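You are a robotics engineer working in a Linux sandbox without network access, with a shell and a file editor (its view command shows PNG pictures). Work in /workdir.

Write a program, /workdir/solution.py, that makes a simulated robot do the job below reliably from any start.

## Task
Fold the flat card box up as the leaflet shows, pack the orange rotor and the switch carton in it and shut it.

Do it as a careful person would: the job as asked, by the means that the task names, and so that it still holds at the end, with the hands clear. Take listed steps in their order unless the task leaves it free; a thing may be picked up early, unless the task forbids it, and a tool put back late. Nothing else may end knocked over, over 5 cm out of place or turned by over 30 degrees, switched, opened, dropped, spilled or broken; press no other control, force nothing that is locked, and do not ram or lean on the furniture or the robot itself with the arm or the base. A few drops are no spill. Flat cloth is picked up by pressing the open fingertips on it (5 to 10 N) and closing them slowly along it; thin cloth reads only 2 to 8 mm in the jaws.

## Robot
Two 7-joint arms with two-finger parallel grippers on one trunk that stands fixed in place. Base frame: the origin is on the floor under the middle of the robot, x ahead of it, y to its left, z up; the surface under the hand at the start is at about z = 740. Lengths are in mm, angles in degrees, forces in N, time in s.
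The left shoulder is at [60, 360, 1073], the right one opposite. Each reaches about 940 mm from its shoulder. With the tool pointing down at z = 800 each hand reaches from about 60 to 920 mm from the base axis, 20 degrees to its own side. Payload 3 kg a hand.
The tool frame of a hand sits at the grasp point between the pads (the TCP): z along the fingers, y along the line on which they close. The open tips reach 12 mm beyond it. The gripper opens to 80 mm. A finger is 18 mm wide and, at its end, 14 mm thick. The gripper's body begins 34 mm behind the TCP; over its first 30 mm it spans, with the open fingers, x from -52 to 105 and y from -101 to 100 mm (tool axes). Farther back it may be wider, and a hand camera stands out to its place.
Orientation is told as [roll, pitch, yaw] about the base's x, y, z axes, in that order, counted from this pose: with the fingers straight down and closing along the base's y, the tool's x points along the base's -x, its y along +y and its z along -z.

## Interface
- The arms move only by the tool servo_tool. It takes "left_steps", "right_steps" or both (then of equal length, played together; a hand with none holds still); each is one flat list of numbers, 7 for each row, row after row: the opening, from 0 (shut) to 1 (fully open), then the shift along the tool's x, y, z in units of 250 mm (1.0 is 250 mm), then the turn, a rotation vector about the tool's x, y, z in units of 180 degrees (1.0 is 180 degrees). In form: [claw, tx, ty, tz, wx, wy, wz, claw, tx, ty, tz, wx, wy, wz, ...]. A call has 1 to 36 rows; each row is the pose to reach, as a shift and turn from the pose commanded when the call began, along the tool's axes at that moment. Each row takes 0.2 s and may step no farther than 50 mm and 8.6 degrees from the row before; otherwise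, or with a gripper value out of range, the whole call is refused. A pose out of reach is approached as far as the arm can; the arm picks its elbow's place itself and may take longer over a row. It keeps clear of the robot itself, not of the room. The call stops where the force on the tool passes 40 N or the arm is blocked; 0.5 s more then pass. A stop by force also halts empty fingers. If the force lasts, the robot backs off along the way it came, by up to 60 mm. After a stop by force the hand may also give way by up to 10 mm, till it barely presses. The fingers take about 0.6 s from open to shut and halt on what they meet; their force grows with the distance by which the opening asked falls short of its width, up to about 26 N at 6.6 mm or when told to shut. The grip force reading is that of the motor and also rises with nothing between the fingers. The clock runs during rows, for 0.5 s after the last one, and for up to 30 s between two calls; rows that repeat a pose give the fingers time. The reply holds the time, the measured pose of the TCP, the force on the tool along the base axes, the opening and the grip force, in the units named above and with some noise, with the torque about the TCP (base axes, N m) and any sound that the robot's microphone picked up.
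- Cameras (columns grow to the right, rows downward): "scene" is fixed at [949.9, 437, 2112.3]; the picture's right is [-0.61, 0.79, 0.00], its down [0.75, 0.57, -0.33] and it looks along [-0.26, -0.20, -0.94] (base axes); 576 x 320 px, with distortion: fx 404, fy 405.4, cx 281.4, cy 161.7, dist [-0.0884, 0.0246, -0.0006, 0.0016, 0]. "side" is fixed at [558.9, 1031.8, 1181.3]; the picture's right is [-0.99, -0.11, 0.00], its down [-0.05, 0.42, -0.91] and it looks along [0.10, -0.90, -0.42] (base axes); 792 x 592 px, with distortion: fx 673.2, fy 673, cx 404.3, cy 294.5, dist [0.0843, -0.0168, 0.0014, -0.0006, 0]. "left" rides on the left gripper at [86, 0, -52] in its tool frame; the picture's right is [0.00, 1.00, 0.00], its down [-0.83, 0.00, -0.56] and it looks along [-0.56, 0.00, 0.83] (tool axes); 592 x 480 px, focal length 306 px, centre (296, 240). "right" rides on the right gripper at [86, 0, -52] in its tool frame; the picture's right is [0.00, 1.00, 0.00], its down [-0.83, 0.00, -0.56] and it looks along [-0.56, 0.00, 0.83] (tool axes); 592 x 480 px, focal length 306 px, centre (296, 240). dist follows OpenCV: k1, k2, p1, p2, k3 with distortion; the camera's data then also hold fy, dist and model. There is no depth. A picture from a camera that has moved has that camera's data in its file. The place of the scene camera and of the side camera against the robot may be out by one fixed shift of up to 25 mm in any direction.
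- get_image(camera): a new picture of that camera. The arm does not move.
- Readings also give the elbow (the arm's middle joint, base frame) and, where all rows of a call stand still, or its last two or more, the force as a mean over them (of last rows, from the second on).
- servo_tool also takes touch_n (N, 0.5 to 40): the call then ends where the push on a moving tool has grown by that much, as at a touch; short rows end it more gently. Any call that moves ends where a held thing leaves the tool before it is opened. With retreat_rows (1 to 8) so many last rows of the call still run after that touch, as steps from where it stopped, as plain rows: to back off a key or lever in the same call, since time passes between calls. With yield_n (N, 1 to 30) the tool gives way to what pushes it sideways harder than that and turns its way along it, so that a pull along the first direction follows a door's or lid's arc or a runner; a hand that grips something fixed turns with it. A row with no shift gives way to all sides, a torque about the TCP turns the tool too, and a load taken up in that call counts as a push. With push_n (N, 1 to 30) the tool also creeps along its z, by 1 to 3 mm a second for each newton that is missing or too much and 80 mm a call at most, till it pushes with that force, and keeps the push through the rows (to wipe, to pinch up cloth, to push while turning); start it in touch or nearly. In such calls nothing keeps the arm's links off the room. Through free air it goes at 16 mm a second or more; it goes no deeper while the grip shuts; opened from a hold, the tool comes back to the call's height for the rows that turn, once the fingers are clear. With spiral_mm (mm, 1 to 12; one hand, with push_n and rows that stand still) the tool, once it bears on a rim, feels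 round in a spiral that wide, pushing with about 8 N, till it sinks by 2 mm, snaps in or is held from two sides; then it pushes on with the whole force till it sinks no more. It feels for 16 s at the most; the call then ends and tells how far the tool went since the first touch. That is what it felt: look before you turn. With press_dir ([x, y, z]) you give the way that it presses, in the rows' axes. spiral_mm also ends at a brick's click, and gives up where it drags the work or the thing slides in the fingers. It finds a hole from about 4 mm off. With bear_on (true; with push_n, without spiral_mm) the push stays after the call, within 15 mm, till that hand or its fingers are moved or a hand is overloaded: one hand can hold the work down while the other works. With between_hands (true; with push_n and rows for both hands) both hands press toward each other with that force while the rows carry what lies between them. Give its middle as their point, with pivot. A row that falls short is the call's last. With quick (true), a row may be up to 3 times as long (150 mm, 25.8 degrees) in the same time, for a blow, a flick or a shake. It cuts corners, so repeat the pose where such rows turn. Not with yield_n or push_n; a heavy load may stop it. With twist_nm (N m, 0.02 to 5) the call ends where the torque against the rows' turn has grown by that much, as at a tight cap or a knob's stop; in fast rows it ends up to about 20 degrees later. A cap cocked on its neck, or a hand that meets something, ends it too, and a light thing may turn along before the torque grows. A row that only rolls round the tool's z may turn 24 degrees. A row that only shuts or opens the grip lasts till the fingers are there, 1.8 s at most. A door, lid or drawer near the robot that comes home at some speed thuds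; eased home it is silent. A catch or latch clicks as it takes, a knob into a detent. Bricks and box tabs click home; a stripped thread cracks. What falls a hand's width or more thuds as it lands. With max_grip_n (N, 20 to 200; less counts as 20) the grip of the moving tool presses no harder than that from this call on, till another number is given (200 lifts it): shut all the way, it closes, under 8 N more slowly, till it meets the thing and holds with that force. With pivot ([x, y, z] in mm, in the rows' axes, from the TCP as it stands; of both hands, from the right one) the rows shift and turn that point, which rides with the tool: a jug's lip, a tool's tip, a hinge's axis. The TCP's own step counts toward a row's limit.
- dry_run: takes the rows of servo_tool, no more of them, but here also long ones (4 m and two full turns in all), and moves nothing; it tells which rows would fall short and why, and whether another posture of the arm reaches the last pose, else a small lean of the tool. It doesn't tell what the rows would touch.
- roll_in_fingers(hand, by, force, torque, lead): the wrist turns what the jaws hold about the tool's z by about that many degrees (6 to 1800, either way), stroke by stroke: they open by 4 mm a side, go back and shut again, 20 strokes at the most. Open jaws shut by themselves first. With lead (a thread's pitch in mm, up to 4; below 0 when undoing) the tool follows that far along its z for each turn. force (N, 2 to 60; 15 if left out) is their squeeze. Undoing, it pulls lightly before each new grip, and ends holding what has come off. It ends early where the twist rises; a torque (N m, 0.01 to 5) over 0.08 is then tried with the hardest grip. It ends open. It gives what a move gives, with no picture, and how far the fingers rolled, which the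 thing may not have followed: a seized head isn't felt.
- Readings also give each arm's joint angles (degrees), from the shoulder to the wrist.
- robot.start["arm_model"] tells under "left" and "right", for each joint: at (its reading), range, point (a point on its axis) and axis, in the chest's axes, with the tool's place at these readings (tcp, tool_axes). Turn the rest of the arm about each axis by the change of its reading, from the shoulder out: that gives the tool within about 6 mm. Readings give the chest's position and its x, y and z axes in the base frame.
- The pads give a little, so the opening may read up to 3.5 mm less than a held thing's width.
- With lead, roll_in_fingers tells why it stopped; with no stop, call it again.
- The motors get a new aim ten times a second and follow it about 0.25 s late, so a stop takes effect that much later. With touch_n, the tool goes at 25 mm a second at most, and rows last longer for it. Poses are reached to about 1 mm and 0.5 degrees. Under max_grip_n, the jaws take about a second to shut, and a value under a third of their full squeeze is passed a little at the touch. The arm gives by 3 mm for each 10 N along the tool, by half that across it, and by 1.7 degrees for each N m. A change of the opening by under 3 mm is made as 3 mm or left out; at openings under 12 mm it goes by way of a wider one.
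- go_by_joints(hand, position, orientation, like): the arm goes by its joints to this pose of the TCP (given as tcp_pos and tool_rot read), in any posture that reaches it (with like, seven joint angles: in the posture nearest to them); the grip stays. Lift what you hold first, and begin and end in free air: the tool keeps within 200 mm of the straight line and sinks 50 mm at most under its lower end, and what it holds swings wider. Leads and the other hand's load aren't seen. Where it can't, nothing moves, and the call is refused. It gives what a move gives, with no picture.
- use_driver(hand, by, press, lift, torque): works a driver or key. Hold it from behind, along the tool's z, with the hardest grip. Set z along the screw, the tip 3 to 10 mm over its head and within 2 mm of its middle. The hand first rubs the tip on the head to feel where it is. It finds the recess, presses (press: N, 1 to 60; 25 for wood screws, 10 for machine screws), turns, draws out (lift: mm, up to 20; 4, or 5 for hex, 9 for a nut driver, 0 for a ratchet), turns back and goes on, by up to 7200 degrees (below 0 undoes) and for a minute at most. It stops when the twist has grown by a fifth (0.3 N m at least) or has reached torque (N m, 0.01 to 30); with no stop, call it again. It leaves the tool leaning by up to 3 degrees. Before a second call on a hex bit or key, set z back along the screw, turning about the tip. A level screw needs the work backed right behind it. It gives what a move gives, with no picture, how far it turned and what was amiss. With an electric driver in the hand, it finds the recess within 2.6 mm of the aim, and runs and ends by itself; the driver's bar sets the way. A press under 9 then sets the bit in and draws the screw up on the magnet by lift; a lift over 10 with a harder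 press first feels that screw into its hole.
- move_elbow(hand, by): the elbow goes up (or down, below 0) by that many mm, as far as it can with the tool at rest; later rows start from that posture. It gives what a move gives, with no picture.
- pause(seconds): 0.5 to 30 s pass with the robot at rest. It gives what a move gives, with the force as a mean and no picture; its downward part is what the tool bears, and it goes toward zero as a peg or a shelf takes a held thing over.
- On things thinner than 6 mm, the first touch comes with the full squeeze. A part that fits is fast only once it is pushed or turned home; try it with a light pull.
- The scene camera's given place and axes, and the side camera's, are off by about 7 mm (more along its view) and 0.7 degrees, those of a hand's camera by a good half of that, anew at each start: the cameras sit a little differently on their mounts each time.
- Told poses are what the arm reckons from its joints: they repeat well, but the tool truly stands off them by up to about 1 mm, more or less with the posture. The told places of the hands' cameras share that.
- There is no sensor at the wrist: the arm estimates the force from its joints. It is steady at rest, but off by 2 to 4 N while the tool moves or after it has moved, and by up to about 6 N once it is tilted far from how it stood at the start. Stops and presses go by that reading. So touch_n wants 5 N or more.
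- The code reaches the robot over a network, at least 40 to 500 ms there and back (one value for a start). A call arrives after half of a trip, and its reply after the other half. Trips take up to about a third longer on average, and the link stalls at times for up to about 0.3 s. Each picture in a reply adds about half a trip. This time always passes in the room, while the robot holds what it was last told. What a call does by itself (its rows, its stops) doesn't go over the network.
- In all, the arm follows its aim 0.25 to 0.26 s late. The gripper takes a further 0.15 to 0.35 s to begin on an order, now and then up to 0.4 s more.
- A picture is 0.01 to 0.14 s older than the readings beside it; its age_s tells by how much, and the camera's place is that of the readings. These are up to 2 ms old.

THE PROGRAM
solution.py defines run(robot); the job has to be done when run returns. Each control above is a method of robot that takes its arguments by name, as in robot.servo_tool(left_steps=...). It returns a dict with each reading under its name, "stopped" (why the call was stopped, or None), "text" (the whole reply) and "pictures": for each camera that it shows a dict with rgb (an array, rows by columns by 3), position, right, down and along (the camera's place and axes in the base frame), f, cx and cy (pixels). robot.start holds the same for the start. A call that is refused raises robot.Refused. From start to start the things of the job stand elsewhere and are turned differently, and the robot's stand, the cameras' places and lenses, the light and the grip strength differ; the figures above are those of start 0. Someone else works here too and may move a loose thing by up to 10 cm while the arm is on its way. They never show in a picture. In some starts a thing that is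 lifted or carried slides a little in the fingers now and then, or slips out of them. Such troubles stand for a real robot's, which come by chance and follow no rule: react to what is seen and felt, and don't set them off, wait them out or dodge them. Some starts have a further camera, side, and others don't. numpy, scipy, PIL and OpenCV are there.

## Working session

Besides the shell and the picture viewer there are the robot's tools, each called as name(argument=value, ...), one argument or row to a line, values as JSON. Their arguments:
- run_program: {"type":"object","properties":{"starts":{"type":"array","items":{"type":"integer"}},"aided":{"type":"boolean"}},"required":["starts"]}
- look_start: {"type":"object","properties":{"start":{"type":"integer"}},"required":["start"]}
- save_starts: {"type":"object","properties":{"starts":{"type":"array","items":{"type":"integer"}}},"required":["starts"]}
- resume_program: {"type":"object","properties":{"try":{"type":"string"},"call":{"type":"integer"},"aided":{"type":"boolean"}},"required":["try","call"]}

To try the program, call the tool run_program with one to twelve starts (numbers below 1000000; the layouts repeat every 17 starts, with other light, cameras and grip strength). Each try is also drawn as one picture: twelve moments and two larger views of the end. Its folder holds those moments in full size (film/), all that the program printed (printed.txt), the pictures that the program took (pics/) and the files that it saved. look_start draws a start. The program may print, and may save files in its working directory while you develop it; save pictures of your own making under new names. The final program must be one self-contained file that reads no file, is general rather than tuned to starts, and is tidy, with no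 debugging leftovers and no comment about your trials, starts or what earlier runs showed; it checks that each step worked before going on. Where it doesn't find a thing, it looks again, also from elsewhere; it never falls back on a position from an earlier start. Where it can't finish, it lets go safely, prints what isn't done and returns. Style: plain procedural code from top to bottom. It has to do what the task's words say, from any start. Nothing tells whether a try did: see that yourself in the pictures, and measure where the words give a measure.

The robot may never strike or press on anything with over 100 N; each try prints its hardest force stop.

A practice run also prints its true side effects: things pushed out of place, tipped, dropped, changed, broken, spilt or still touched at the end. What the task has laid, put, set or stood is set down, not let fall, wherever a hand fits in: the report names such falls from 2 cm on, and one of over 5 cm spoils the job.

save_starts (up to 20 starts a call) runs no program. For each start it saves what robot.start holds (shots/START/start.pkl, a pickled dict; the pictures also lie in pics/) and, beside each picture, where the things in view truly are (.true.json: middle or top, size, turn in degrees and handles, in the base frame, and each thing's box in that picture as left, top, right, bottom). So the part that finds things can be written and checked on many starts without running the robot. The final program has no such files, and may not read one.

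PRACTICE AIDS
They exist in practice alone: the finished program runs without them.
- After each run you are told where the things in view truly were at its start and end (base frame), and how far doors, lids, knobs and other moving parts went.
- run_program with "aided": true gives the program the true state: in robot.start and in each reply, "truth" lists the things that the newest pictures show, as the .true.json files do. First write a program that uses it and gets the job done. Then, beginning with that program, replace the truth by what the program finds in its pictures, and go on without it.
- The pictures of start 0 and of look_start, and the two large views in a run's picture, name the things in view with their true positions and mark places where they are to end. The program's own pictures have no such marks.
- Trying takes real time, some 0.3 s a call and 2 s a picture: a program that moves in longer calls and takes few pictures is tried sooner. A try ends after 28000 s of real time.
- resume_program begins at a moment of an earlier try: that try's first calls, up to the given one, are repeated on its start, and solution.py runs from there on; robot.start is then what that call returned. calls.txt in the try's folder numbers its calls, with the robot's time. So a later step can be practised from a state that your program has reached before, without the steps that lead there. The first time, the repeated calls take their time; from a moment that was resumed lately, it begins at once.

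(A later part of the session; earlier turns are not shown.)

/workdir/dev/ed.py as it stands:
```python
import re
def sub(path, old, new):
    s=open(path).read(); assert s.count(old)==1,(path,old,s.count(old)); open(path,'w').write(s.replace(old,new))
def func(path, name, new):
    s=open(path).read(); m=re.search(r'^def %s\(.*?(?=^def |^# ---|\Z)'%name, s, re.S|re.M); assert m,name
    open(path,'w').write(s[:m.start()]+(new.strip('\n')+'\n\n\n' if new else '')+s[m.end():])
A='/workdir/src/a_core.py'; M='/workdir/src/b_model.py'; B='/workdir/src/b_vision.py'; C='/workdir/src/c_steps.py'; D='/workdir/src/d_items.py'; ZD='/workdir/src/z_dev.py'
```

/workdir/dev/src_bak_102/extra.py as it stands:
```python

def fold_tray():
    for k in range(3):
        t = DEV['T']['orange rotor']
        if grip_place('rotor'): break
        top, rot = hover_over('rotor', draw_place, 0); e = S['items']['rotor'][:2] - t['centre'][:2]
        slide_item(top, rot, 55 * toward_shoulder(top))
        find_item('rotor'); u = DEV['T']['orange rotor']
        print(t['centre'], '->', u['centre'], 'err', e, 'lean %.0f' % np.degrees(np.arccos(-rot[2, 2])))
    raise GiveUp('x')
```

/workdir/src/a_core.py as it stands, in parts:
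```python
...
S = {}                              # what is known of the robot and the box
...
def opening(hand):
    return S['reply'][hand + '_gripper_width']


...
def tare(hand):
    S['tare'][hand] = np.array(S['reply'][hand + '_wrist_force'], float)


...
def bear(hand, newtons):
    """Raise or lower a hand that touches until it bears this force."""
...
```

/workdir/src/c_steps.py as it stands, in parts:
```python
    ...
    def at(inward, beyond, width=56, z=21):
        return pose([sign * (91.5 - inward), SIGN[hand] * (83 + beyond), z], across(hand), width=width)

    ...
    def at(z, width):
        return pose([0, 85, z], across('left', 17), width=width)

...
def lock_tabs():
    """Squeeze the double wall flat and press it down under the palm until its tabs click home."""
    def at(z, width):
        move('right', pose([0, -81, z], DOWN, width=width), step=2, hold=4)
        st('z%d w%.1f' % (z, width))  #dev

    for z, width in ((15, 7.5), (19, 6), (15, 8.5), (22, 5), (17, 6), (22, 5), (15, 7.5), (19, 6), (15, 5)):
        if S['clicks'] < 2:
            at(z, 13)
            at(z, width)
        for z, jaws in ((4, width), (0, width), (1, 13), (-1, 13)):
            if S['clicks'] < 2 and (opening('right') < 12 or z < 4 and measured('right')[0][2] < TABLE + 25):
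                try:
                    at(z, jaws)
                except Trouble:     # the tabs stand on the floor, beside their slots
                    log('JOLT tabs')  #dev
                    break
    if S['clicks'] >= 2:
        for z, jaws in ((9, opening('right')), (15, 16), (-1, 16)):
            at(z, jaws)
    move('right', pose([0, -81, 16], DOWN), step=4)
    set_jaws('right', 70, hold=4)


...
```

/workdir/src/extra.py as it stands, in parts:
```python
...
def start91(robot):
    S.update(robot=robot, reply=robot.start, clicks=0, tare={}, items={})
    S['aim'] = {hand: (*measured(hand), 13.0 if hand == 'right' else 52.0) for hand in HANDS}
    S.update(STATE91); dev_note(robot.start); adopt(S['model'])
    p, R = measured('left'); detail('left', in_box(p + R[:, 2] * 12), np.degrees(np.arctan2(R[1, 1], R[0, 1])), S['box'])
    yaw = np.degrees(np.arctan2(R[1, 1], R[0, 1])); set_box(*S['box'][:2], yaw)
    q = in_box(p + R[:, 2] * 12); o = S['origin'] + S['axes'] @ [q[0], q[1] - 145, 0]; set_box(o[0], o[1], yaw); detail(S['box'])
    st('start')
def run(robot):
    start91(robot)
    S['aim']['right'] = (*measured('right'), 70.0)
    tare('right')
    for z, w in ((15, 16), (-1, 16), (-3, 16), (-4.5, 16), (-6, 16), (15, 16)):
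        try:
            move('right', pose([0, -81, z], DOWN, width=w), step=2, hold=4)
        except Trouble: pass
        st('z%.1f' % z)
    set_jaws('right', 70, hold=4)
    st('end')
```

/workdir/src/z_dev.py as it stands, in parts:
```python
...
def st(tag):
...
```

```bash
cd /workdir; cat > /tmp/e.py <<'E'
exec(open('/workdir/dev/ed.py').read())
sub(C,'''    if S['clicks'] >= 2:
        for z, jaws in ((9, opening('right')), (15, 16), (-1, 16)):
            at(z, jaws)
''','''    if S['clicks']:     # the tabs click before they are all the way in
        at(9, opening('right'))
        at(15, 16)
        tare('right')
        at(-1, 16)
        bear('right', 31)
        st('home')  #dev
''')
s=open('/workdir/src/extra.py').read()
open('/workdir/src/extra.py','w').write(s[:s.index('def run(robot)')]+'''def run(robot):
    start91(robot)
    lock_tabs()
    st('end')
''')
E
python3 /tmp/e.py; ./mk vision
```

```text
(no output)
```

resume_program(
  try="109_start91",
  call=256,
  aided=true,
)

```text
start 91: the program ran to its end; ended at 599 s after 61 calls; force stops 1, the hardest at 40 N; side effects: spares inner is still touched; picture: runs/113_start91/film.png
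truly, at the start (base frame, mm): flat card box middle [696.0, 204.0, 741.0], turned 1.0 degrees; orange rotor middle [760.0, -114.0, 749.0], turned -116.0 degrees; flat card box inside top [696.0, 205.0, 743.0], turned 1.0 degrees; switch carton middle [602.0, -73.0, 749.0], turned -101.0 degrees; flat card box left back ear middle [577.0, 314.0, 741.0], turned to 0.0 degrees (shut 90.0, open 0.0); flat card box left side middle [578.0, 202.0, 741.0], turned to 0.0 degrees (shut 90.0, open 0.0); flat card box left lid wing middle [585.0, 427.0, 741.0], turned to 0.0 degrees (shut 90.0, open 0.0); flat card box left front ear middle [580.0, 89.0, 741.0], turned to -0.0 degrees (shut 90.0, open 0.0); flat card box back wall middle [695.0, 317.0, 741.0], turned to -0.0 degrees (shut 90.0, open 0.0); flat card box lid middle [693.0, 425.0, 741.0], turned to 0.0 degrees (shut 90.0, open 0.0); flat card box front wall middle [698.0, 90.0, 741.0], turned to -0.0 degrees (shut 90.0, open 0.0); flat card box wall top middle [699.0, 61.0, 741.0], turned to -0.0 degrees (shut 90.0, open 0.0); flat card box inner wall middle [699.0, 31.0, 741.0], turned to -0.0 degrees (shut 90.0, open 0.0); red t-shirt middle [754.0, -760.0, 742.0], its own corners (two of the hem, then the upper outer ends) [[494.0, -943.0, 742.0], [494.0, -578.0, 743.0], [881.0, -486.0, 743.0], [881.0, -1035.0, 743.0]], the middle of its top edge [978.0, -760.0, 742.0], 100% lying open; flat card box right back ear middle [813.0, 318.0, 741.0], turned to 0.0 degrees (shut 90.0, open 0.0); flat card box lid flap middle [691.0, 528.0, 741.0], turned to 0.0 degrees (shut 90.0, open 0.0)
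truly, at the end (base frame, mm): flat card box middle [601.0, 136.0, 742.0], turned 2.0 degrees; orange rotor middle [760.0, -114.0, 749.0], turned -116.0 degrees; flat card box inside top [601.0, 138.0, 743.0], turned 2.0 degrees; switch carton middle [546.0, -170.0, 749.0], turned -100.0 degrees; flat card box front wall middle [605.0, 38.0, 766.0], turned to 64.5 degrees (shut 90.0, open 0.0); flat card box inner wall middle [604.0, 54.0, 798.0], turned to 70.8 degrees (shut 90.0, open 0.0); flat card box wall top middle [605.0, 28.0, 793.0], turned to 39.5 degrees (shut 90.0, open 0.0); flat card box left front ear middle [539.0, 48.0, 771.0], turned to 86.2 degrees (shut 90.0, open 0.0); flat card box back wall middle [596.0, 249.0, 741.0], turned to -0.0 degrees (shut 90.0, open 0.0); flat card box left side middle [507.0, 132.0, 768.0], turned to 84.0 degrees (shut 90.0, open 0.0); flat card box right side middle [695.0, 140.0, 768.0], turned to 84.0 degrees (shut 90.0, open 0.0); flat card box lid middle [592.0, 357.0, 741.0], turned to 0.0 degrees (shut 90.0, open 0.0); flat card box left back ear middle [532.0, 218.0, 771.0], turned to 86.6 degrees (shut 90.0, open 0.0); flat card box right back ear middle [662.0, 221.0, 771.0], turned to 91.0 degrees (shut 90.0, open 0.0); flat card box right lid wing middle [699.0, 365.0, 742.0], turned to 0.1 degrees (shut 90.0, open 0.0); flat card box left lid wing middle [484.0, 356.0, 742.0], turned to 0.1 degrees (shut 90.0, open 0.0)
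truly, parts that move: flat card box left back ear turns from 90 (shut) to 0 (open) degrees: 0 at the start, 0 to 87.5 on the way, 86.6 at the end; flat card box left side turns from 90 (shut) to 0 (open) degrees: 0 at the start, 0 to 88.4 on the way, 84 at the end; flat card box left lid wing turns from 90 (shut) to 0 (open) degrees: 0 at the start, 0 to 0.1 on the way, 0.1 at the end; flat card box left front ear turns from 90 (shut) to 0 (open) degrees: -0 at the start, -0 to 90.5 on the way, 86.2 at the end; flat card box back wall turns from 90 (shut) to 0 (open) degrees: -0 at the start, -1.1 to 0.8 on the way, -0 at the end; flat card box lid turns from 90 (shut) to 0 (open) degrees: 0 at the start, -0.5 to 1 on the way, 0 at the end; flat card box front wall turns from 90 (shut) to 0 (open) degrees: -0 at the start, -0 to 90.5 on the way, 64.5 at the end; flat card box wall top turns from 90 (shut) to 0 (open) degrees: -0 at the start, -0 to 73.2 on the way, 39.5 at the end
```

```bash
cd /workdir; mv src/extra.py dev/extra_91.py; ./mk vision final; dev/R 113_start91 1 80 150 | tail -8 | sed -E 's/L [-0-9. ]+F [-0-9 ]+ w[0-9]+ //'; diff solution.py dev/final_107.py
```

```text
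z1 w13.0 #54 R 1 -79 12.0 F -5 -3 22 w13 | 1 2 y2 NF=90 wt=69 iw=107
z-1 w13.0 #55 R 1 -79 12.0 F -8 -5 25 w13 | 1 3 y2 
z15 w13.0 #56 R 0 -81 14.5 F 1 2 0 w13 | 0 0 y2 t1 wt=67 iw=108
z15 w5.0 #57 R 0 -81 15.0 F 1 1 0 w9 | 0 2 y2 NF=90 FB=91 wt=70 iw=110
z4 w5.0 #58 R 0 -80 12.4 F -3 -2 16 w9 | 1 3 y2 
z0 w5.0 #59 R 0 -80 12.4 F -6 -5 25 w9 | 1 3 y2 
 >> stopped in row 2 (right hand): the force on the tool passed its limit at 40 N 
end #62 R 0 -81 16.0 F 1 0 2 w70 | 0 -11 y2 Ns=84 Fs=84 NF=86 NB=87 fw=64 wt=40 iw=71
1012,1017c1012,1014
<     if S['clicks']:     # the tabs click before they are all the way in
<         at(9, opening('right'))
<         at(15, 16)
<         tare('right')
<         at(-1, 16)
<         bear('right', 31)
---
>     if S['clicks'] >= 2:
>         for z, jaws in ((9, opening('right')), (15, 16), (-1, 16)):
>             at(z, jaws)
```

```bash
cd /workdir; ls; ls src dev | head -100; wc -l solution.py; diff solution.py dev/final_107.py
```

```text
dev
mk
pics
runs
shots
solution.py
src
start0
dev:
D
F
L
R
RR
S
arm.py
b_truth.py
chk.py
ed.py
extra_91.py
final_099.py
final_107.py
fitchk.py
kin.py
lay.py
lib.py
lockchk.py
m.png
m0.png
m1.png
mk
mock.py
mont.py
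ortho.py
peek.py
reg.py
sides
src_bak_081
src_bak_092
src_bak_099
src_bak_102
src_bak_105
src_bak_107
steps.py
steps_055.py
summ.py
variants.py
vis.py

src:
a_core.py
b_model.py
b_vision.py
c_steps.py
d_items.py
z_dev.py
1520 solution.py
1012,1017c1012,1014
<     if S['clicks']:     # the tabs click before they are all the way in
<         at(9, opening('right'))
<         at(15, 16)
<         tare('right')
<         at(-1, 16)
<         bear('right', 31)
---
>     if S['clicks'] >= 2:
>         for z, jaws in ((9, opening('right')), (15, 16), (-1, 16)):
>             at(z, jaws)
```

```bash
cd /workdir; grep -n "def lock_tabs" -A110 src/c_steps.py; cat dev/extra_91.py; grep -n "def bear" -A30 src/a_core.py
```

```text
290:def lock_tabs():
291-    """Squeeze the double wall flat and press it down under the palm until its tabs click home."""
292-    def at(z, width):
293-        move('right', pose([0, -81, z], DOWN, width=width), step=2, hold=4)
294-        st('z%d w%.1f' % (z, width))  #dev
295-
296-    for z, width in ((15, 7.5), (19, 6), (15, 8.5), (22, 5), (17, 6), (22, 5), (15, 7.5), (19, 6), (15, 5)):
297-        if S['clicks'] < 2:
298-            at(z, 13)
299-            at(z, width)
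300-        for z, jaws in ((4, width), (0, width), (1, 13), (-1, 13)):
301-            if S['clicks'] < 2 and (opening('right') < 12 or z < 4 and measured('right')[0][2] < TABLE + 25):
302-                try:
303-                    at(z, jaws)
304-                except Trouble:     # the tabs stand on the floor, beside their slots
305-                    log('JOLT tabs')  #dev
306-                    break
307-    if S['clicks']:     # the tabs click before they are all the way in
308-        at(9, opening('right'))
309-        at(15, 16)
310-        tare('right')
311-        at(-1, 16)
312-        bear('right', 31)
313-        st('home')  #dev
314-    move('right', pose([0, -81, 16], DOWN), step=4)
315-    set_jaws('right', 70, hold=4)
316-
317-
318-def front_bend():
319-    return sum(map(angle, FRONT))
320-
321-
322-def front_stands():
323-    """The front wall springs back unless its inner wall is down behind the ears."""
324-    return abs(angle('front wall') - 90) < 8
325-
326-
327-def raise_front():
328-    attempt('turning up the front strip', lambda: front_bend() > 9, curl_front, [FRONT], tries=5)
329-    attempt('creasing the front wall', lambda: strip_edge(*map(angle, FRONT))[1] > 55 or front_bend() > 100, loosen_front, [FRONT])
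330-    keep_in_place()
331-    S['clicks'] = 0
332-    go(left=pose([0, 85, 110], across('left', 17), width=80), right=behind(-202, 130))
333-    hold_sides_upright()
334-    if front_bend() < 100:
335-        roll_front_over()
336-    else:
337-        gather_front()
338-    close_double_wall()
339-
340-
341-def expect_square(names):
342-    S['model'][[HINGE[name] for name in names]] = 89.5
343-
344-
345-def fold_front():
346-    if front_stands():
347-        move('right', pose([0, -81, 110], DOWN, width=40))
348-        move('right', pose([0, -81, 18], DOWN), step=15)
349-    else:
350-        raise_front()
351-    expect_square(SIDES + FRONT)
352-    lock_tabs()
353-
354-
355-def fold_over(rot, tip, crease, outward, top, rest):
356-    """Fold a 45 mm panel of the lid from its rest angle to top, with the left hand's shut fingers."""
357-    def at(out, z):
358-        return pose(np.asarray(crease) + out * outward + z * Z, rot, tip, 0)
359-
360-    def by_edge(a, push, z):
361-        c, s = cos_sin(a)
362-        return at(45 * c + 1.5 * s + push, z + 45 * s)
363-
364-    def by_face(a):
365-        c, s = cos_sin(a)
366-        radius = np.interp(a, [60, 100], [38, 36])
367-        if a <= 90:
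368-            return at(45 * c + 1.5 * s - np.interp(a, [30, 70, 90], [bite, 2, 0]), max(1, 45 * s - 45 + radius))
369-        return at(radius * c + 1.5 * s, 1.5 + radius * s - 1.5 * c)
370-
371-    bite = 4
372-    move('left', at(49, 62))
373-    if rest < 8:
374-        d, z = catch_edge('left', lambda d, z: at(45 + d, z), outward, 10, step=2)
375-        move('left', [by_edge(a, d, z) for a in (2, 4, 7, 10, 14, 18, 22, 26, 30)], hold=1)
376-        st('a30')  #dev
377-        move('left', [by_edge(24, d / 2, z), by_edge(18, 0, z), by_edge(12, 6, z)], hold=1)
378-        rest, bite = 9, max(4, -d - 3)      # the lid may have slid away under the push
379-    low = max(1.0, 45 * cos_sin(rest)[1] - 7)
380-    move('left', [at(50, low + 4), at(49, low)], step=20)
381-    move('left', by_face(rest), step=3, hold=1)
382-    move('left', [by_face(a) for a in [*np.arange(rest + 3, min(top, 90), 5), *np.arange(top, 90, -8)[::-1], top]], hold=3)
383-    st('top')  #dev
384-    if top > 90:
385-        move('left', [by_face(a) for a in np.linspace(top - 10, 80, 6)])
386-    shift('left', 30 * outward, step=8)
387-    move('left', [raised('left', 75), pose([0, 350, 130], rot)])
388-
389-
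390-def lid_hold_lean():
391-    """The least lean with which the right hand reaches the lid over the tray, or None."""
392-    leans = [lean for lean in range(18, 25, 2) if stretch(pose([0, 162, 3], across('right', lean), HEEL)) < 699]
393-    return leans[0] if leans else None
394-
395-
396-def tray_is_in_reach():
397-    """The right hand reaches the lid, and the near wing overhangs the table's edge."""
398-    wing = S['origin'] + S['axes'] @ (262 * V)
399-    return lid_hold_lean() and abs(S['box'][2]) < 6 and -22 < wing[0] - S['work'][0] < 12
400-
STATE91 = {'model': array([599.4701, 148.3231,   2.1888,  35.565 ,  18.2215,   0.2094,   0.    ,   0.    ,   0.    ,  74.161 ,  88.9651,  86.8842,   0.    ,  74.1349,  89.1392,  89.9173,   0.    ,   2.0044,   2.9095,        -1.3573,  -0.2655,  -0.0437,   0.2411,  -2.3699,  -0.2821,   4.0329,  -0.3588,  -0.089 ,  -0.2741]), 'items': {'rotor': array([ 761.0543, -109.0465,  113.    ]), 'carton': array([ 638.1982, -170.6613,   83.    ])}, 'edge': np.float64(504.0), 'work': (np.float64(596.0), np.float64(142.0)), 'clicks': 0}
def start91(robot):
    S.update(robot=robot, reply=robot.start, clicks=0, tare={}, items={})
    S['aim'] = {hand: (*measured(hand), 13.0 if hand == 'right' else 52.0) for hand in HANDS}
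    S.update(STATE91); dev_note(robot.start); adopt(S['model'])
    p, R = measured('left'); detail('left', in_box(p + R[:, 2] * 12), np.degrees(np.arctan2(R[1, 1], R[0, 1])), S['box'])
    yaw = np.degrees(np.arctan2(R[1, 1], R[0, 1])); set_box(*S['box'][:2], yaw)
    q = in_box(p + R[:, 2] * 12); o = S['origin'] + S['axes'] @ [q[0], q[1] - 145, 0]; set_box(o[0], o[1], yaw); detail(S['box'])
    st('start')
def run(robot):
    start91(robot)
    lock_tabs()
    st('end')
217:def bear(hand, newtons):
218-    """Raise or lower a hand that touches until it bears this force."""
219-    for _ in range(5):
220-        excess = force(hand)[2] - newtons
221-        if abs(excess) < 3:
222-            return
223-        shift(hand, [0, 0, np.clip(excess / 3.4, -3, 3)], step=2, hold=1)
224-    if force(hand)[2] < newtons / 3:
225-        raise Trouble('the %s hand finds nothing to bear on' % hand)
226-
227-
228-def within_reach(waypoint):
229-    """This waypoint of the right hand, drawn toward its shoulder as far as it takes."""
230-    position, rot, width = waypoint
231-    while stretch((position, rot)) > 690:
232-        position = position + 0.01 * (SHOULDER['right'] - position) * [1, 1, 0]
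233-    return position, rot, width
234-
235-
236-def home_pose(hand):
237-    if hand == 'left':
238-        return pose([0, 255, 190], across(hand), width=80)
239-    return within_reach(pose([0, -125, 190], across(hand), width=80))
240-
241-
242-def elbow_out():
243-    """How far the left elbow stands outside the upright plane through its shoulder and its hand."""
244-    reach = np.cross(Z, measured('left')[0] - SHOULDER['left'])
245-    return (np.array(S['reply']['left_elbow']) - SHOULDER['left']) @ reach / np.linalg.norm(reach)
246-
247-
```

```bash
cd /workdir; sed -n 1,216p src/a_core.py
```

```text
"""Fold the flat card box up, pack the rotor and the switch carton in it, and shut it.

Units are mm, degrees and N. Most points are given in the box frame: its origin
lies on the table under the middle of the box's floor, U runs across the box away
from the robot, V toward the lid and Z up. "Near" and "far" are -U and +U.
"""
import itertools
import re

import cv2
import numpy as np
from scipy.spatial.transform import Rotation

TABLE = 740.0
U, V, Z = np.eye(3)
HANDS = ('left', 'right')
SIGN = {'left': 1, 'right': -1}
SHOULDER = {'left': np.array([60.0, 360.0, 1073.0]), 'right': np.array([60.0, -360.0, 1073.0])}
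DOWN = np.diag([-1.0, 1.0, -1.0])   # fingers down, closing along V
TIP = (0, 0, 12)                    # points of the tool: between the fingertips,
HEEL = (9, 0, 12)                   # the tips' edge on the camera's side
TOE = (-9, 0, 12)                   # and their edge on the other side
ELBOW_OUT = [-50, 22, 60, 138, -25, 45, -62]    # a posture of the left arm that leaves room for the right

S = {}                              # what is known of the robot and the box


class Trouble(Exception):
    """A move did not go as planned; the step may be tried again."""


class GiveUp(Exception):
    """The job cannot be finished."""


# ---------------------------------------------------------------- geometry

def cos_sin(angle):
    return np.cos(np.radians(angle)), np.sin(np.radians(angle))


def turn(axis, angle):
    return cv2.Rodrigues(np.radians(angle) * np.asarray(axis, float))[0]


def ray(angle):
    """Unit vector at this angle from V toward Z."""
    return np.array([0.0, *cos_sin(angle)])


def along(lean=0):
    """Fingers down and closing along V, their tips swung toward +V by lean."""
    return turn(U, lean) @ DOWN


def across(hand, lean=0):
    """Fingers down and closing along U, the hand leaning toward its own arm."""
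    return turn(U, -SIGN[hand] * lean) @ turn(Z, -SIGN[hand] * 90) @ DOWN


def flank(rot, toward):
    """The tip corner of shut fingers that leads when they move this way."""
    return (9, 12 * np.sign(rot[:, 1] @ toward), 12)


def set_box(x, y, yaw):
    S['box'] = np.array([x, y, yaw], float)
    S['origin'], S['axes'] = np.array([x, y, TABLE]), turn(Z, yaw)


def in_box(point):
    return S['axes'].T @ (np.asarray(point, float) - S['origin'])


def place(point, rot, tip=TIP, width=None):
    """Waypoint that puts a point of the tool at a point of the base frame."""
    return np.asarray(point, float) - rot @ np.asarray(tip, float), rot, width


def pose(point, rot, tip=TIP, width=None):
    """Waypoint that puts a point of the tool at a point of the box frame."""
    return place(S['origin'] + S['axes'] @ np.asarray(point, float), S['axes'] @ rot, tip, width)


def stretch(waypoint):
    """How far the right wrist's centre is from its shoulder at this waypoint; 715 mm is the arm's limit."""
    fingers = waypoint[1][:, 2]
    arm = waypoint[0] - 207 * fingers - SHOULDER['right']
    return np.hypot(arm @ fingers, np.linalg.norm(np.cross(arm, fingers)) - 88)


# ---------------------------------------------------------------- moving

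def note(reply):
    if 'left_tcp_pos' in reply:
        S['reply'] = reply
    S['clicks'] += sum(line.count('click') for line in reply['text'].split('\n') if 'heard' in line)
    dev_note(reply)  #dev
    return reply


def measured(hand):
    reply = S['reply']
    rot = Rotation.from_euler('xyz', reply[hand + '_tool_rot'], degrees=True).as_matrix() @ DOWN
    return np.array(reply[hand + '_tcp_pos'], float), rot


def opening(hand):
    return S['reply'][hand + '_gripper_width']


def is_off_aim(hand):
    (position, rot), aim = measured(hand), S['aim'][hand]
    return np.linalg.norm(position - aim[0]) > 2.5 or np.abs(rot - aim[1]).max() > 0.025


def aim_at_measured(hand):
    S['aim'][hand] = (*measured(hand), S['aim'][hand][2])


def tare(hand):
    S['tare'][hand] = np.array(S['reply'][hand + '_wrist_force'], float)


def force(hand):
    """Force on the tool since the last tare, along the box's axes."""
    return S['axes'].T @ (np.array(S['reply'][hand + '_wrist_force']) - S['tare'][hand])


def split(plans, step):
    """Cut the hands' waypoints into rows that the robot accepts, in step with each other."""
    now = {hand: S['aim'][hand] for hand in plans}
    tracks = {hand: [] for hand in plans}
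    for i in range(max(len(plan) for plan in plans.values())):
        legs, count = {}, 1
        for hand, plan in plans.items():
            goal = [old if new is None else new for old, new in zip(now[hand], plan[min(i, len(plan) - 1)])]
            shift = goal[0] - now[hand][0]
            twist = Rotation.from_matrix(now[hand][1].T @ goal[1]).as_rotvec()
            count = max(count, np.linalg.norm(shift) / step, np.degrees(np.linalg.norm(twist)) / 8)
            legs[hand], now[hand] = (now[hand][0], now[hand][1], shift, twist, goal[2]), tuple(goal)
        count = int(np.ceil(count - 1e-6))
        for hand, (start, rot, shift, twist, width) in legs.items():
            for part in np.arange(1, count + 1) / count:
                tracks[hand].append((start + part * shift, rot @ Rotation.from_rotvec(part * twist).as_matrix(), width))
    return tracks


def as_rows(hand, track):
    start, axes, _ = S['aim'][hand]
    rows = []
    for position, rot, width in track:
        rows += [width / 80, *(axes.T @ (position - start) / 250), *(Rotation.from_matrix(axes.T @ rot).as_rotvec() / np.pi)]
    return [float(value) for value in rows]


def go(left=None, right=None, step=40.0, hold=0, jolts=2, **options):
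    """Move one or both hands through waypoints (position, axes, opening; None keeps one).

    The move goes on if springy card leaves the fingers, or jolts a hand that holds it down (so many times).
    """
    plans = {hand: plan if isinstance(plan, list) else [plan]
             for hand, plan in zip(HANDS, (left, right)) if plan is not None}
    tracks = {hand: track + track[-1:] * hold for hand, track in split(plans, step).items()}
    idle = {hand: S['aim'][hand] for hand in HANDS if hand not in tracks}
    for first in range(0, max(len(track) for track in tracks.values()), 36):
        rows = {hand + '_steps': as_rows(hand, track[first:first + 36]) for hand, track in tracks.items()}
        standing = {hand: (*measured(hand), aim[2]) for hand, aim in idle.items()}
        reply = note(S['robot'].servo_tool(**rows, **options))
        if reply['stopped']:
            found = re.search(r'row (\d+)', reply['stopped'])
            rest = {hand: track[first + (int(found.group(1)) - 1 if found else 0):] for hand, track in tracks.items()}
            S['aim'] = {**standing, **{hand: (*measured(hand), track[0][2]) for hand, track in rest.items()}}
            jolted = jolts > 0 and any(hand + ' hand' in reply['stopped'] for hand in idle)
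            if not jolted and 'held thing left' not in reply['stopped']:
                raise Trouble(reply['stopped'].split(' (the readings')[0])
            if jolted: log('JOLT', reply['stopped'][:80])  #dev
            if idle:
                go(**idle, jolts=0)     # a stop takes the push off both hands
            return go(**rest, jolts=jolts - jolted, **options)
        S['aim'].update({hand: track[first:first + 36][-1] for hand, track in tracks.items()})
        short = [hand for hand in tracks if hand + ' hand out of reach' in reply['text'] and is_off_aim(hand)]
        for hand in short:
            aim_at_measured(hand)
        if short:
            raise Trouble('a pose is out of reach')


def move(hand, plan, **options):
    go(**{hand: plan}, **options)


def shift(hand, by, width=None, **options):
    move(hand, (S['aim'][hand][0] + S['axes'] @ np.asarray(by, float), None, width), **options)


def set_jaws(hand, width, hold=3, **options):
    move(hand, (None, None, width), hold=hold, **options)


def raised(hand, height):
    """Waypoint straight above where the hand is aimed, at least this high over the table."""
    position = S['aim'][hand][0].copy()
    position[2] = max(position[2], TABLE + height)
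    return position, S['aim'][hand][1], None


def press(hand, point, rot, tip, newtons):
    """Set the tool down on a point of the box and bear on it with this force."""
    point = np.asarray(point, float)
    move(hand, pose(point + 6 * Z, rot, tip), step=20, hold=2)
    tare(hand)
    move(hand, pose(point - newtons / 6 * Z - newtons / 14 * U, rot, tip), step=3, hold=1)
    bear(hand, newtons)
```

```bash
cd /workdir; sed -n 1,290p src/c_steps.py; cat dev/S dev/R dev/RR
```

```text
# ---------------------------------------------------------------- steps

def attempt(what, done, action, chains=(), loose=(), tries=3):
    """Do a step, and do it again until the cameras show that it has worked; see fit_box for chains and loose."""
    for _ in range(tries):
        if done():
            return
        try:
            action()
        except Trouble as trouble:
            print('%s: %s' % (what, trouble))
            log('TROUBLE', what, str(trouble)[:90]); st('trouble')  #dev
            let_go()
        look(chains, loose)
        stage(what)  #dev
    if not done():
        raise GiveUp(what)


def let_go():
    """Take the load off both hands and free what they pinch."""
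    go(**{hand: (measured(hand)[0] + 3 * Z, measured(hand)[1], min(80, opening(hand) + 14)) for hand in HANDS}, hold=4)


def hold_down(hand, u, v, lean=20, width=80):
    """Pin the card to the table with both fingertips."""
    move(hand, pose([u, v, 40], across(hand, lean), HEEL, width))
    press(hand, [u, v, 3], across(hand, lean), HEEL, 21)
    st('hold')  #dev


def drag_blank(x, y):
    """Slide the blank under the fingertips to this place and square it to the robot, with both hands if both reach it."""
    spots = {'left': ([0, 240], 40), 'right': ([-45, -170], 24)}
    if front_bend() > 9 or stretch(pose([-45, -170, 3], across('right', 10))) > 690:
        spots = {'left': ([0, 20], 80)}
        x += 120 * max(0, cos_sin(S['box'][2])[1])
    go(**{'right': place([x, min(y, S['box'][1]) - 200, TABLE + 200], across('right')),
          **{hand: pose([*spot, 70], across(hand, 10), HEEL, width) for hand, (spot, width) in spots.items()}})
    for hand, (spot, _) in spots.items():
        press(hand, [*spot, 3], across(hand, 10), HEEL, 11)
    st('drag0')  #dev
    tips = {hand: S['aim'][hand][0] + S['aim'][hand][1] @ HEEL for hand in spots}
    set_box(x, y, 0)
    ends = {}
    for hand, (spot, _) in spots.items():
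        way = [*spot, 0] - in_box(tips[hand]) * [1, 1, 0]
        height = tips[hand][2] - TABLE + 0.6 * way[0] / max(np.linalg.norm(way), 3)
        ends[hand] = pose([*spot, height] + np.clip(0.12 * way, -15, 15), across(hand, 10), HEEL)
    go(**ends, step=7, hold=2)
    st('drag1')  #dev
    go(**{hand: raised(hand, 28) for hand in spots}, step=5)


def blank_lies_at(x, y, slack=1):
    return np.all(np.abs(S['box'] - [x, y, 0]) < slack * np.array([8, 12, 2.5]))


def keep_in_place():
    """Clear the way again, and bring the blank back if it has been pushed well away from where both hands reach it."""
    clear_items(30)
    attempt('bringing the blank back', lambda: blank_lies_at(*S['work'], 2.5), lambda: drag_blank(*S['work']), tries=4)


def catch_edge(hand, at, outward, grip, step=3.0):
    """Slide a fingertip along the table against a flat panel's edge until it grips it.

    at(d, z) is the waypoint with the finger d outside the edge; returns the last d and z.
    """
    move(hand, at(8, 12), step=20)
    move(hand, at(8, 4), step=4, hold=1)
    sag = S['aim'][hand][0][2] - measured(hand)[0][2]
    move(hand, at(8, sag - 2), step=0.8, hold=1)
    table = sag - 2 + measured(hand)[0][2] - S['aim'][hand][0][2]
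    dig = 0.2 if outward @ U < 0 else 0.8     # a tip that slides away from the robot jams if it presses
    d, z = 5.0, float(np.clip(table, -0.7, 1.5)) + sag - dig
    move(hand, at(d, z), step=1.5, hold=1)
    tare(hand)
    st(' table %.1f sag %.1f' % (table, sag))  #dev
    for d in np.arange(2 - step, -13, -step):
        move(hand, at(d, z), step=1.5, hold=1)
        st(' creep d%.0f z%.1f' % (d, z))  #dev
        if force(hand) @ outward > grip and d < -2:
            break
    return d, z


def side_pose(hand, u, z, width=None):
    """The left hand works the far side, the right hand the near one."""
    sign, rot = SIGN[hand], across(hand, 20)
    return pose([sign * u, sign * 20, z], rot, flank(rot, -sign * U), width)


def lift_side(hand):
    """Start a side's crease: lift its edge by friction while the other hand pins the floor."""
    sign, other = SIGN[hand], HANDS[hand == 'left']
    keep_in_place()
    go(**{other: [pose([-sign * 10, -sign * 45, z], across(other, 20), HEEL, 80) for z in (90, 40)],
          hand: [side_pose(hand, 149, z, 0) for z in (90, 25)]})
    hold_down(other, -sign * 10, -sign * 45)
    d, z = catch_edge(hand, lambda d, z: side_pose(hand, 145 + d, z), sign * U, 8)
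    arc = []
    for a in (2, 4, 7, 10, 14, 18, 22, 26, 30, 35, 40, 45, 50, 55, 60, 65):
        c, s = cos_sin(a)
        arc.append(side_pose(hand, 91.5 + 53.5 * c + 1.5 * s + d * np.interp(a, [30, 70], [1, 0.6]),
                             z + 53.5 * s - np.interp(a, [30, 70], [0, 3])))
    move(hand, arc, hold=1)
    st('a65')  #dev
    shift(hand, [sign * 35, 0, 3], step=6)


def crease_sides():
    """Push both sides over toward each other, well past upright, since they spring back."""
    def both(u, z, width=None):
        return {hand: side_pose(hand, u, z, width) for hand in HANDS}

    def arc(angles):
        points = []
        for a in angles:
            c, s = cos_sin(a)
            u, z = (53.5 * c, 53.5 * s - 10.5) if a <= 90 else (43 * c, 43 * s)
            points.append(both(91.5 + u + 1.5 * s - np.interp(a, [30, 60], [0, 2]), 1.5 + z - 1.5 * c))
        return {hand: [point[hand] for point in points] for hand in HANDS}

    keep_in_place()
    go(**both(152, 90, 0))
    go(**both(152, 17), step=25)
    go(**both(140, 17), step=4)
    go(**arc([*range(35, 121, 5), 124, 128, 132, 136]), hold=12)
    st('q136')  #dev
    go(**arc(range(130, 89, -8)))
    go(**both(125, 46), step=8)


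def ear_name(end, sign):
    return side_name(sign) + end + ' ear'


def fold_ear(end, sign):
    """Swing an ear inward, then pinch it flat against its side so that it stays square."""
    hand, flat = 'right' if end == 'front' else 'left', angle(ear_name(end, sign)) < 45
    squeeze = 16 if end == 'front' and flat else 11
    sag = 27 * cos_sin(angle(side_name(sign) + 'side'))[0]

    def at(inward, beyond, width=56, z=21):
        return pose([sign * (91.5 - inward), SIGN[hand] * (83 + beyond), z], across(hand), width=width)

    keep_in_place()
    if end == 'front':
        hold_down('left', 0, 165)
    else:
        hold_down('right', 0, -165, lean=8)
    if flat:
        move(hand, at(-sag, 46, 80, 90))
        move(hand, [at(-sag, 46, 80), at(4, 46)], step=20, hold=1)
        move(hand, [at(35 + 46 * cos_sin(a)[1], 46 * cos_sin(a)[0]) for a in range(-20, 101, 10)], hold=1)
        st('swung')  #dev
        move(hand, [at(77, 66), at(7, 66)], step=20)
    else:
        move(hand, at(7, 66, z=90))
        move(hand, at(7, 66), step=25)
    move(hand, [at(7, 30), at(12, 10), at(10, -10), at(4, -22)], step=8, hold=1)
    move(hand, at(12, -28, 40), hold=2)
    move(hand, at(squeeze / 2 - 1.5, -30, squeeze), hold=4)
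    st('pinch')  #dev
    move(hand, at(10, -28, 46), hold=3)
    move(hand, [at(10, -10, 46), at(10, 30, 46)], step=10)


def hold_sides_upright():
    """Press the back ears down and draw them together: that squares the sides and pins the box."""
    def at(z, width):
        return pose([0, 85, z], across('left', 17), width=width)

    move('left', at(100, 80))
    move('left', at(70, 80), step=20, hold=2)
    tare('left')
    z = 55.0
    move('left', at(z, 80), step=2, hold=1)
    for width in (74, 68, 62, 56, 52):
        z += np.clip((force('left')[2] - 14) / 3.4, -3, 2)
        move('left', at(z, width), step=1.5, hold=3)
    bear('left', 22)
    st('ears held')  #dev


def behind(v, z, lean=0, width=0):
    """The right hand's leading finger pushes toward the lid with its back at this point."""
    return pose([0, v, z], along(lean), (0, width / 2 + (14 if width else 12), 12), width)


def astride(z, width, v=-88, lean=0):
    """The right hand stands over the front wall, its outer finger's pad on the wall's face."""
    return pose([0, v, z], along(lean), (0, -width / 2, 12), width)


def strip_edge(wall, top, inner):
    """Where (v, z) the free edge of the front strip is at these angles of its three creases."""
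    c, s = cos_sin(np.cumsum([wall, top, inner]))
    lengths = [53.1, 6.9, 51.5]
    return np.array([-86.5 - c @ lengths - 1.5 * s[2], 1.5 + s @ lengths - 1.5 * c[2]])


def pin_blank(v, lean, width):
    """Hold the blank down with the left hand, and bring the right one over the front strip."""
    keep_in_place()
    go(left=pose([0, v, 110], across('left', lean), HEEL, width), right=behind(-206, 110))
    hold_down('left', 0, v, lean, width)


def curl_front():
    """Turn the front strip's edge up by friction, until it stays far enough off the table to get under it."""
    def at(a, push):
        c, s = cos_sin(a / 2)
        return behind(*strip_edge(0, a - min(a / 2, 14), min(a / 2, 14)) + (push * c, z - push * s), -2)

    pin_blank(190, 20, 80)
    d, z = catch_edge('right', lambda d, z: behind(-198 - d, z, -2), -V, 7, step=2)
    move('right', [at(a, -d) for a in (2, 4, 7, 10, 14, 18, 22, 26, 30, 35, 40, 45, 50, 55)], hold=1)
    st('c55')  #dev
    move('right', [at(a, -d * (a - 20) / 30) for a in range(50, 19, -6)])
    move('right', behind(-210, 20), hold=1)
    st('rest')  #dev


def lift_front(first, last, width):
    """Get under the edge of the front strip and push the wall up along its arc, from one angle to the other."""
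    def at(a, push):
        load = min(a, 8 + 0.43 * a, 28)
        v, z = strip_edge(a, 17 + 0.6 * load, 0.5 * load)
        c, s = cos_sin(a + 17 + 1.1 * load)
        return behind(v + push + min(4, 12 * c / s), max(z - 12, 9), 18, width)

    move('right', at(first, -14), step=15)
    move('right', at(first, 2), step=4, hold=1)
    st('l0')  #dev
    move('right', [at(a, 3) for a in np.linspace(first + 2, last, 24)], hold=2)
    st('l%d' % last)  #dev


def loosen_front():
    """Crease the front wall with the floor pinned, so that it comes up easily when only the ears are held."""
    pin_blank(15, 12, 40)
    lift_front(0, 70, 0)
    shift('right', [0, -100, -10], step=10)


def roll_front_over():
    """Lift the strip with open jaws and roll its inner wall over the ears."""
    def over(a, radius, lean):
        return behind(*(np.array([0, -85.5, 54.6]) + radius * ray(a) + 1.5 * ray(a + 90))[1:], lean, 42)

    lift_front(18, 85, 42)
    bear('left', 22)
    move('right', [over(45, 43, 22), over(25, 45, 26)], step=5, hold=1)
    st('psi25')  #dev


def gather_front():
    """Bring a front wall that was rolled over before, and has sprung back, between the jaws."""
    move('right', astride(100, 80, -145, 30))
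    move('right', astride(30, 80, -140, 30), step=15)
    move('right', [astride(1.5 + 45 * cos_sin(a)[1], 80, -88 - 45 * cos_sin(a)[0], 30) for a in range(40, 91, 10)], step=8, hold=1)
    st('arc')  #dev
    move('right', [astride(46, width, -88, 44) for width in np.repeat([80, 70, 60, 50, 42], 2)], hold=1)
    st('over')  #dev
    move('right', astride(46, 42, -89, 26), step=3, hold=1)
    st('gathered')  #dev


def close_double_wall():
    """Slide down astride the double wall and draw its inner wall in; the left hand leaves once the ears are caught."""
    bear('left', 18)
    move('right', [astride(46, 42, -89, 20), astride(43, 42, -88, 14), astride(37, 42, -87.5, 8)], step=3, hold=1)
    if opening('right') > 48:
        raise Trouble('the inner wall does not turn down')
    shift('left', [0, 0, 2], hold=1)    # the inner wall needs the sides to give a little
    st('eased')  #dev
    for z, width, lean in ((30, 38, 4), (24, 30, 0), (15, 27, 0)):
        move('right', astride(z, width, -87, lean), step=3, hold=2)
        st('B z%d w%d' % (z, width))  #dev
    shift('left', [0, 0, 30], step=4)
    shift('left', [0, 60, 30])
    for z, width in ((14, 22), (14, 17), (13, 13)):
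        move('right', astride(z, width, -87), step=3, hold=3)
        st('B z%d w%d' % (z, width))  #dev


def lock_tabs():
#!/bin/bash
# S [run]: one summary per try: unusual lines and repeated stages
n=${1:-$(ls /workdir/runs | tail -1 | cut -c1-3)}
for d in /workdir/runs/${n}_*; do echo "# $(basename $d) $(head -1 $d/log.txt | cut -d' ' -f4-)"; awk 'NR>1{k=$1; if($0~/^(TROUBLE|GIVEUP|JOLT|TOUCH|   >>|refused)/ || (k==p && k!~/^(bring|inside|offaim)/) || k~/back$/ && k~/^bring/) {if(k==p) print last; print substr($0,1,130)} ; if(k!~/^(inside|offaim)/){p=k; last=substr($0,1,130)}} END{print last}' $d/log.txt | uniq | sed 's/  */ /g; s/ t=[0-9]*//'; done
#!/bin/bash
# R try [from-line] [n]: detail of a resumed try, compact
cat /workdir/runs/$1/detail.txt | sed -E 's/ t=[0-9]+//; s/sw[-0-9\/]+ //; s/  */ /g' | tail -n +${2:-1} | head -${3:-50} | cut -c1-${4:-150}
#!/bin/bash
# right-hand only compact detail
/workdir/dev/R $1 ${2:-1} ${3:-50} 200 | grep -v '^home' | sed -E 's/L [-0-9. ]+F ([-0-9 ]+) w[0-9]+ /L(\1) /; s/#[0-9]+ //; s/gap[0-9]+ [a-z0-9-]+ //; s/stopped in //' | cut -c1-${4:-125}
```

```bash
cd /workdir; ls runs | tail -8; dev/RR 113_start91 1 60; echo; dev/RR 112_start91 1 20
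```

```text
109_start96
109_start97
109_start98
109_start99
110_start91
111_start91
112_start91
113_start91
left [ 0.5 143.3 98.7] 2.3294040597984833 [599.5 148.3 2.2]
[600.4 146.7 2.3]
start L(2 -2 0) R 0 -81 13.4 F 0 1 4 w14 | 1 0 y2 Ns=88 Fs=88 NF=90 NB=88 FB=92 fw=90 wt=61 iw=113
z15 w13.0 L(2 -2 0) R 0 -81 14.4 F 0 0 1 w13 | 0 0 y2 iw=114
z15 w7.5 L(2 -2 0) R 0 -81 14.3 F 0 0 1 w9 | 0 2 y2 iw=118
z4 w7.5 L(2 -2 -1) R 0 -81 13.9 F -4 -4 20 w9 | 0 2 y2 
z0 w7.5 L(2 -2 0) R 1 -80 12.4 F -4 -6 25 w9 | 1 3 y2 wt=65 iw=115
z1 w13.0 L(2 -2 0) R 1 -79 11.9 F -3 -3 22 w14 | 1 3 y2 wt=69 iw=107
z-1 w13.0 L(2 -2 0) R 1 -79 11.9 F -6 -5 25 w13 | 1 3 y2 
z19 w13.0 L(1 -2 0) R -1 -81 18.3 F 0 0 1 w13 | -1 0 y2 t2 wt=63 iw=112
z19 w6.0 L(1 -2 0) R -1 -81 17.9 F 0 0 1 w9 | -1 2 y2 iw=116
z4 w6.0 L(1 -2 0) R 0 -80 12.8 F -5 -4 20 w9 | 0 3 y2 
z0 w6.0 L(1 -2 0) R 0 -80 12.8 F -8 -6 27 w9 | 0 3 y2 
z1 w13.0 L(1 -1 0) R 1 -79 12.0 F -5 -3 21 w13 | 0 2 y2 wt=70 iw=105
z-1 w13.0 L(1 -2 0) R 1 -79 12.0 F -6 -3 25 w13 | 0 2 y2 
 >> row 5 (right hand): the held thing left the tool
z15 w13.0 L(1 -2 -1) R 0 -80 14.2 F 0 0 1 w13 | 0 1 y2 t1 wt=67 iw=108
z15 w8.5 L(1 -2 -1) R 0 -80 14.0 F 0 0 1 w9 | 0 2 y2 wt=70 iw=110
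z4 w8.5 L(1 -2 0) R 0 -80 12.3 F -3 -4 18 w9 | 0 3 y2 
z0 w8.5 L(1 -2 0) R 1 -80 12.1 F -7 -6 25 w9 | 0 3 y2 
z1 w13.0 L(1 -2 0) R 1 -79 12.0 F -6 -3 22 w13 | 1 3 y2 iw=108
z-1 w13.0 L(1 -2 0) R 1 -78 12.0 F -5 -2 24 w13 | 1 3 y2 
z22 w13.0 L(1 -2 0) R 0 -81 21.6 F 0 0 0 w13 | 0 0 y2 t2 wt=65 iw=110
z22 w5.0 L(1 -2 0) R 0 -81 21.9 F 1 0 0 w9 | 0 2 y2 iw=115 bw=-1
z4 w5.0 L(1 -2 0) R 1 -81 13.0 F -4 -3 19 w9 | 1 3 y2 bw=-0
z0 w5.0 L(1 -2 0) R 1 -81 13.0 F -8 -5 27 w9 | 1 3 y2 
z1 w13.0 L(1 -2 0) R 1 -79 12.0 F -5 -2 22 w14 | 1 2 y2 wt=72 iw=102
z-1 w13.0 L(1 -2 0) R 1 -79 12.0 F -7 -4 27 w14 | 1 2 y2 
 >> row 9 (right hand): the held thing left the tool
z17 w13.0 L(1 -2 0) R 0 -81 17.3 F 1 1 -1 w13 | 0 0 y2 t1 wt=64 iw=110
z17 w6.0 L(1 -2 0) R 0 -81 17.2 F 1 0 -1 w9 | 0 2 y2 wt=66 iw=114
z4 w6.0 L(1 -2 0) R 0 -81 13.5 F -4 -3 19 w9 | 0 2 y3 
z0 w6.0 L(1 -2 1) R 1 -81 13.4 F -8 -6 26 w9 | 0 3 y3 
z1 w13.0 L(2 -1 1) R 1 -79 11.6 F -2 2 18 w15 | 0 2 y3 wt=73 iw=99
z-1 w13.0 L(2 -1 1) R 1 -79 11.7 F -6 -1 24 w15 | 1 2 y3 iw=100
 >> row 8 (right hand): the held thing left the tool
z22 w13.0 L(2 -1 1) R 0 -81 21.6 F 1 0 0 w13 | 0 0 y2 t2 wt=68 iw=107
z22 w5.0 L(2 -2 1) R 0 -80 21.7 F 1 1 1 w9 | 0 3 y3 wt=71 iw=109 bw=-1
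z4 w5.0 L(2 -2 1) R 1 -81 12.2 F -4 -3 17 w9 | 0 3 y3 bw=-0
z0 w5.0 L(2 -2 2) R 1 -81 12.2 F -7 -5 25 w9 | 0 3 y3 
z1 w13.0 L(2 -3 1) R 1 -79 11.9 F -4 -4 22 w13 | 1 3 y3 wt=69 iw=108
z-1 w13.0 L(2 -2 2) R 1 -79 11.9 F -6 -6 26 w13 | 1 3 y3 
z15 w13.0 L(2 -2 1) R 0 -81 15.1 F 1 -1 0 w13 | 0 0 y2 t1 wt=67
z15 w7.5 L(2 -2 1) R 0 -81 15.0 F 1 -1 0 w9 | -1 2 y3 wt=70 iw=110
z4 w7.5 L(2 -2 2) R 1 -80 12.5 F -3 -4 18 w9 | 0 3 y3 
z0 w7.5 L(2 -2 2) R 1 -80 12.4 F -7 -6 26 w9 | 0 3 y3 
z1 w13.0 L(2 -2 1) R 1 -79 11.8 F -4 -3 22 w14 | 1 2 y3 NF=90 wt=69 iw=107
z-1 w13.0 L(2 -2 2) R 1 -79 11.8 F -4 -2 25 w13 | 1 2 y3 
z19 w13.0 L(2 -2 1) R 0 -81 19.3 F 0 0 0 w13 | 0 0 y3 t2 wt=67 iw=108 lid=1
z19 w6.0 L(2 -2 1) R 0 -81 18.9 F 1 0 0 w9 | 0 2 y3 t1 NF=90 wt=70 iw=110 lid=-0
z4 w6.0 L(2 -2 1) R 0 -80 12.5 F -4 -3 16 w9 | 1 3 y2 
z0 w6.0 L(1 -2 2) R 0 -80 12.5 F -7 -6 24 w9 | 1 3 y2 
z1 w13.0 L(2 -2 1) R 1 -79 12.0 F -5 -3 22 w13 | 1 2 y2 NF=90 wt=69 iw=107
z-1 w13.0 L(2 -2 1) R 1 -79 12.0 F -8 -5 25 w13 | 1 3 y2 
z15 w13.0 L(2 -2 1) R 0 -81 14.5 F 1 2 0 w13 | 0 0 y2 t1 wt=67 iw=108
z15 w5.0 L(2 -2 1) R 0 -81 15.0 F 1 1 0 w9 | 0 2 y2 NF=90 FB=91 wt=70 iw=110
z4 w5.0 L(2 -2 1) R 0 -80 12.4 F -3 -2 16 w9 | 1 3 y2 
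z0 w5.0 L(2 -2 1) R 0 -80 12.4 F -6 -5 25 w9 | 1 3 y2 
 >> row 2 (right hand): the force on the tool passed its limit at 40 N 
end L(1 -2 2) R 0 -81 16.0 F 1 0 2 w70 | 0 -11 y2 Ns=84 Fs=84 NF=86 NB=87 fw=64 wt=40 iw=71

left [ -0.2 143.2 99.3] 2.3294040597984833 [599.5 148.3 2.2]
[599.7 146.5 2.3]
start L(0 1 0) R 0 -81 16.0 F 0 1 0 w70 | 1 3 y2 Ns=89 Fs=89 NF=90 NB=87 FB=91 fw=90 wt=81 iw=98
z15.0 L(1 1 0) R 0 -81 15.2 F 0 1 1 w16 | 1 3 y2 
z-1.0 L(0 1 0) R 1 -79 10.5 F -5 -2 24 w16 | 1 3 y2 fw=90 wt=82 iw=97
z-3.0 L(0 1 0) R 1 -79 10.0 F -6 -3 26 w16 | 1 3 y2 wt=87 iw=93
z-4.5 L(0 1 0) R 1 -79 9.8 F -7 -4 28 w16 | 3 4 y2 wt=88 iw=91
z-6.0 L(0 1 0) R 1 -79 9.8 F -9 -6 32 w16 | 3 4 y2 
z15.0 L(0 1 0) R -1 -81 15.0 F 1 -1 1 w16 | 1 3 y2 fw=90
end L(1 1 0) R -1 -81 15.0 F 1 -1 1 w70 | 1 3 y2 
```

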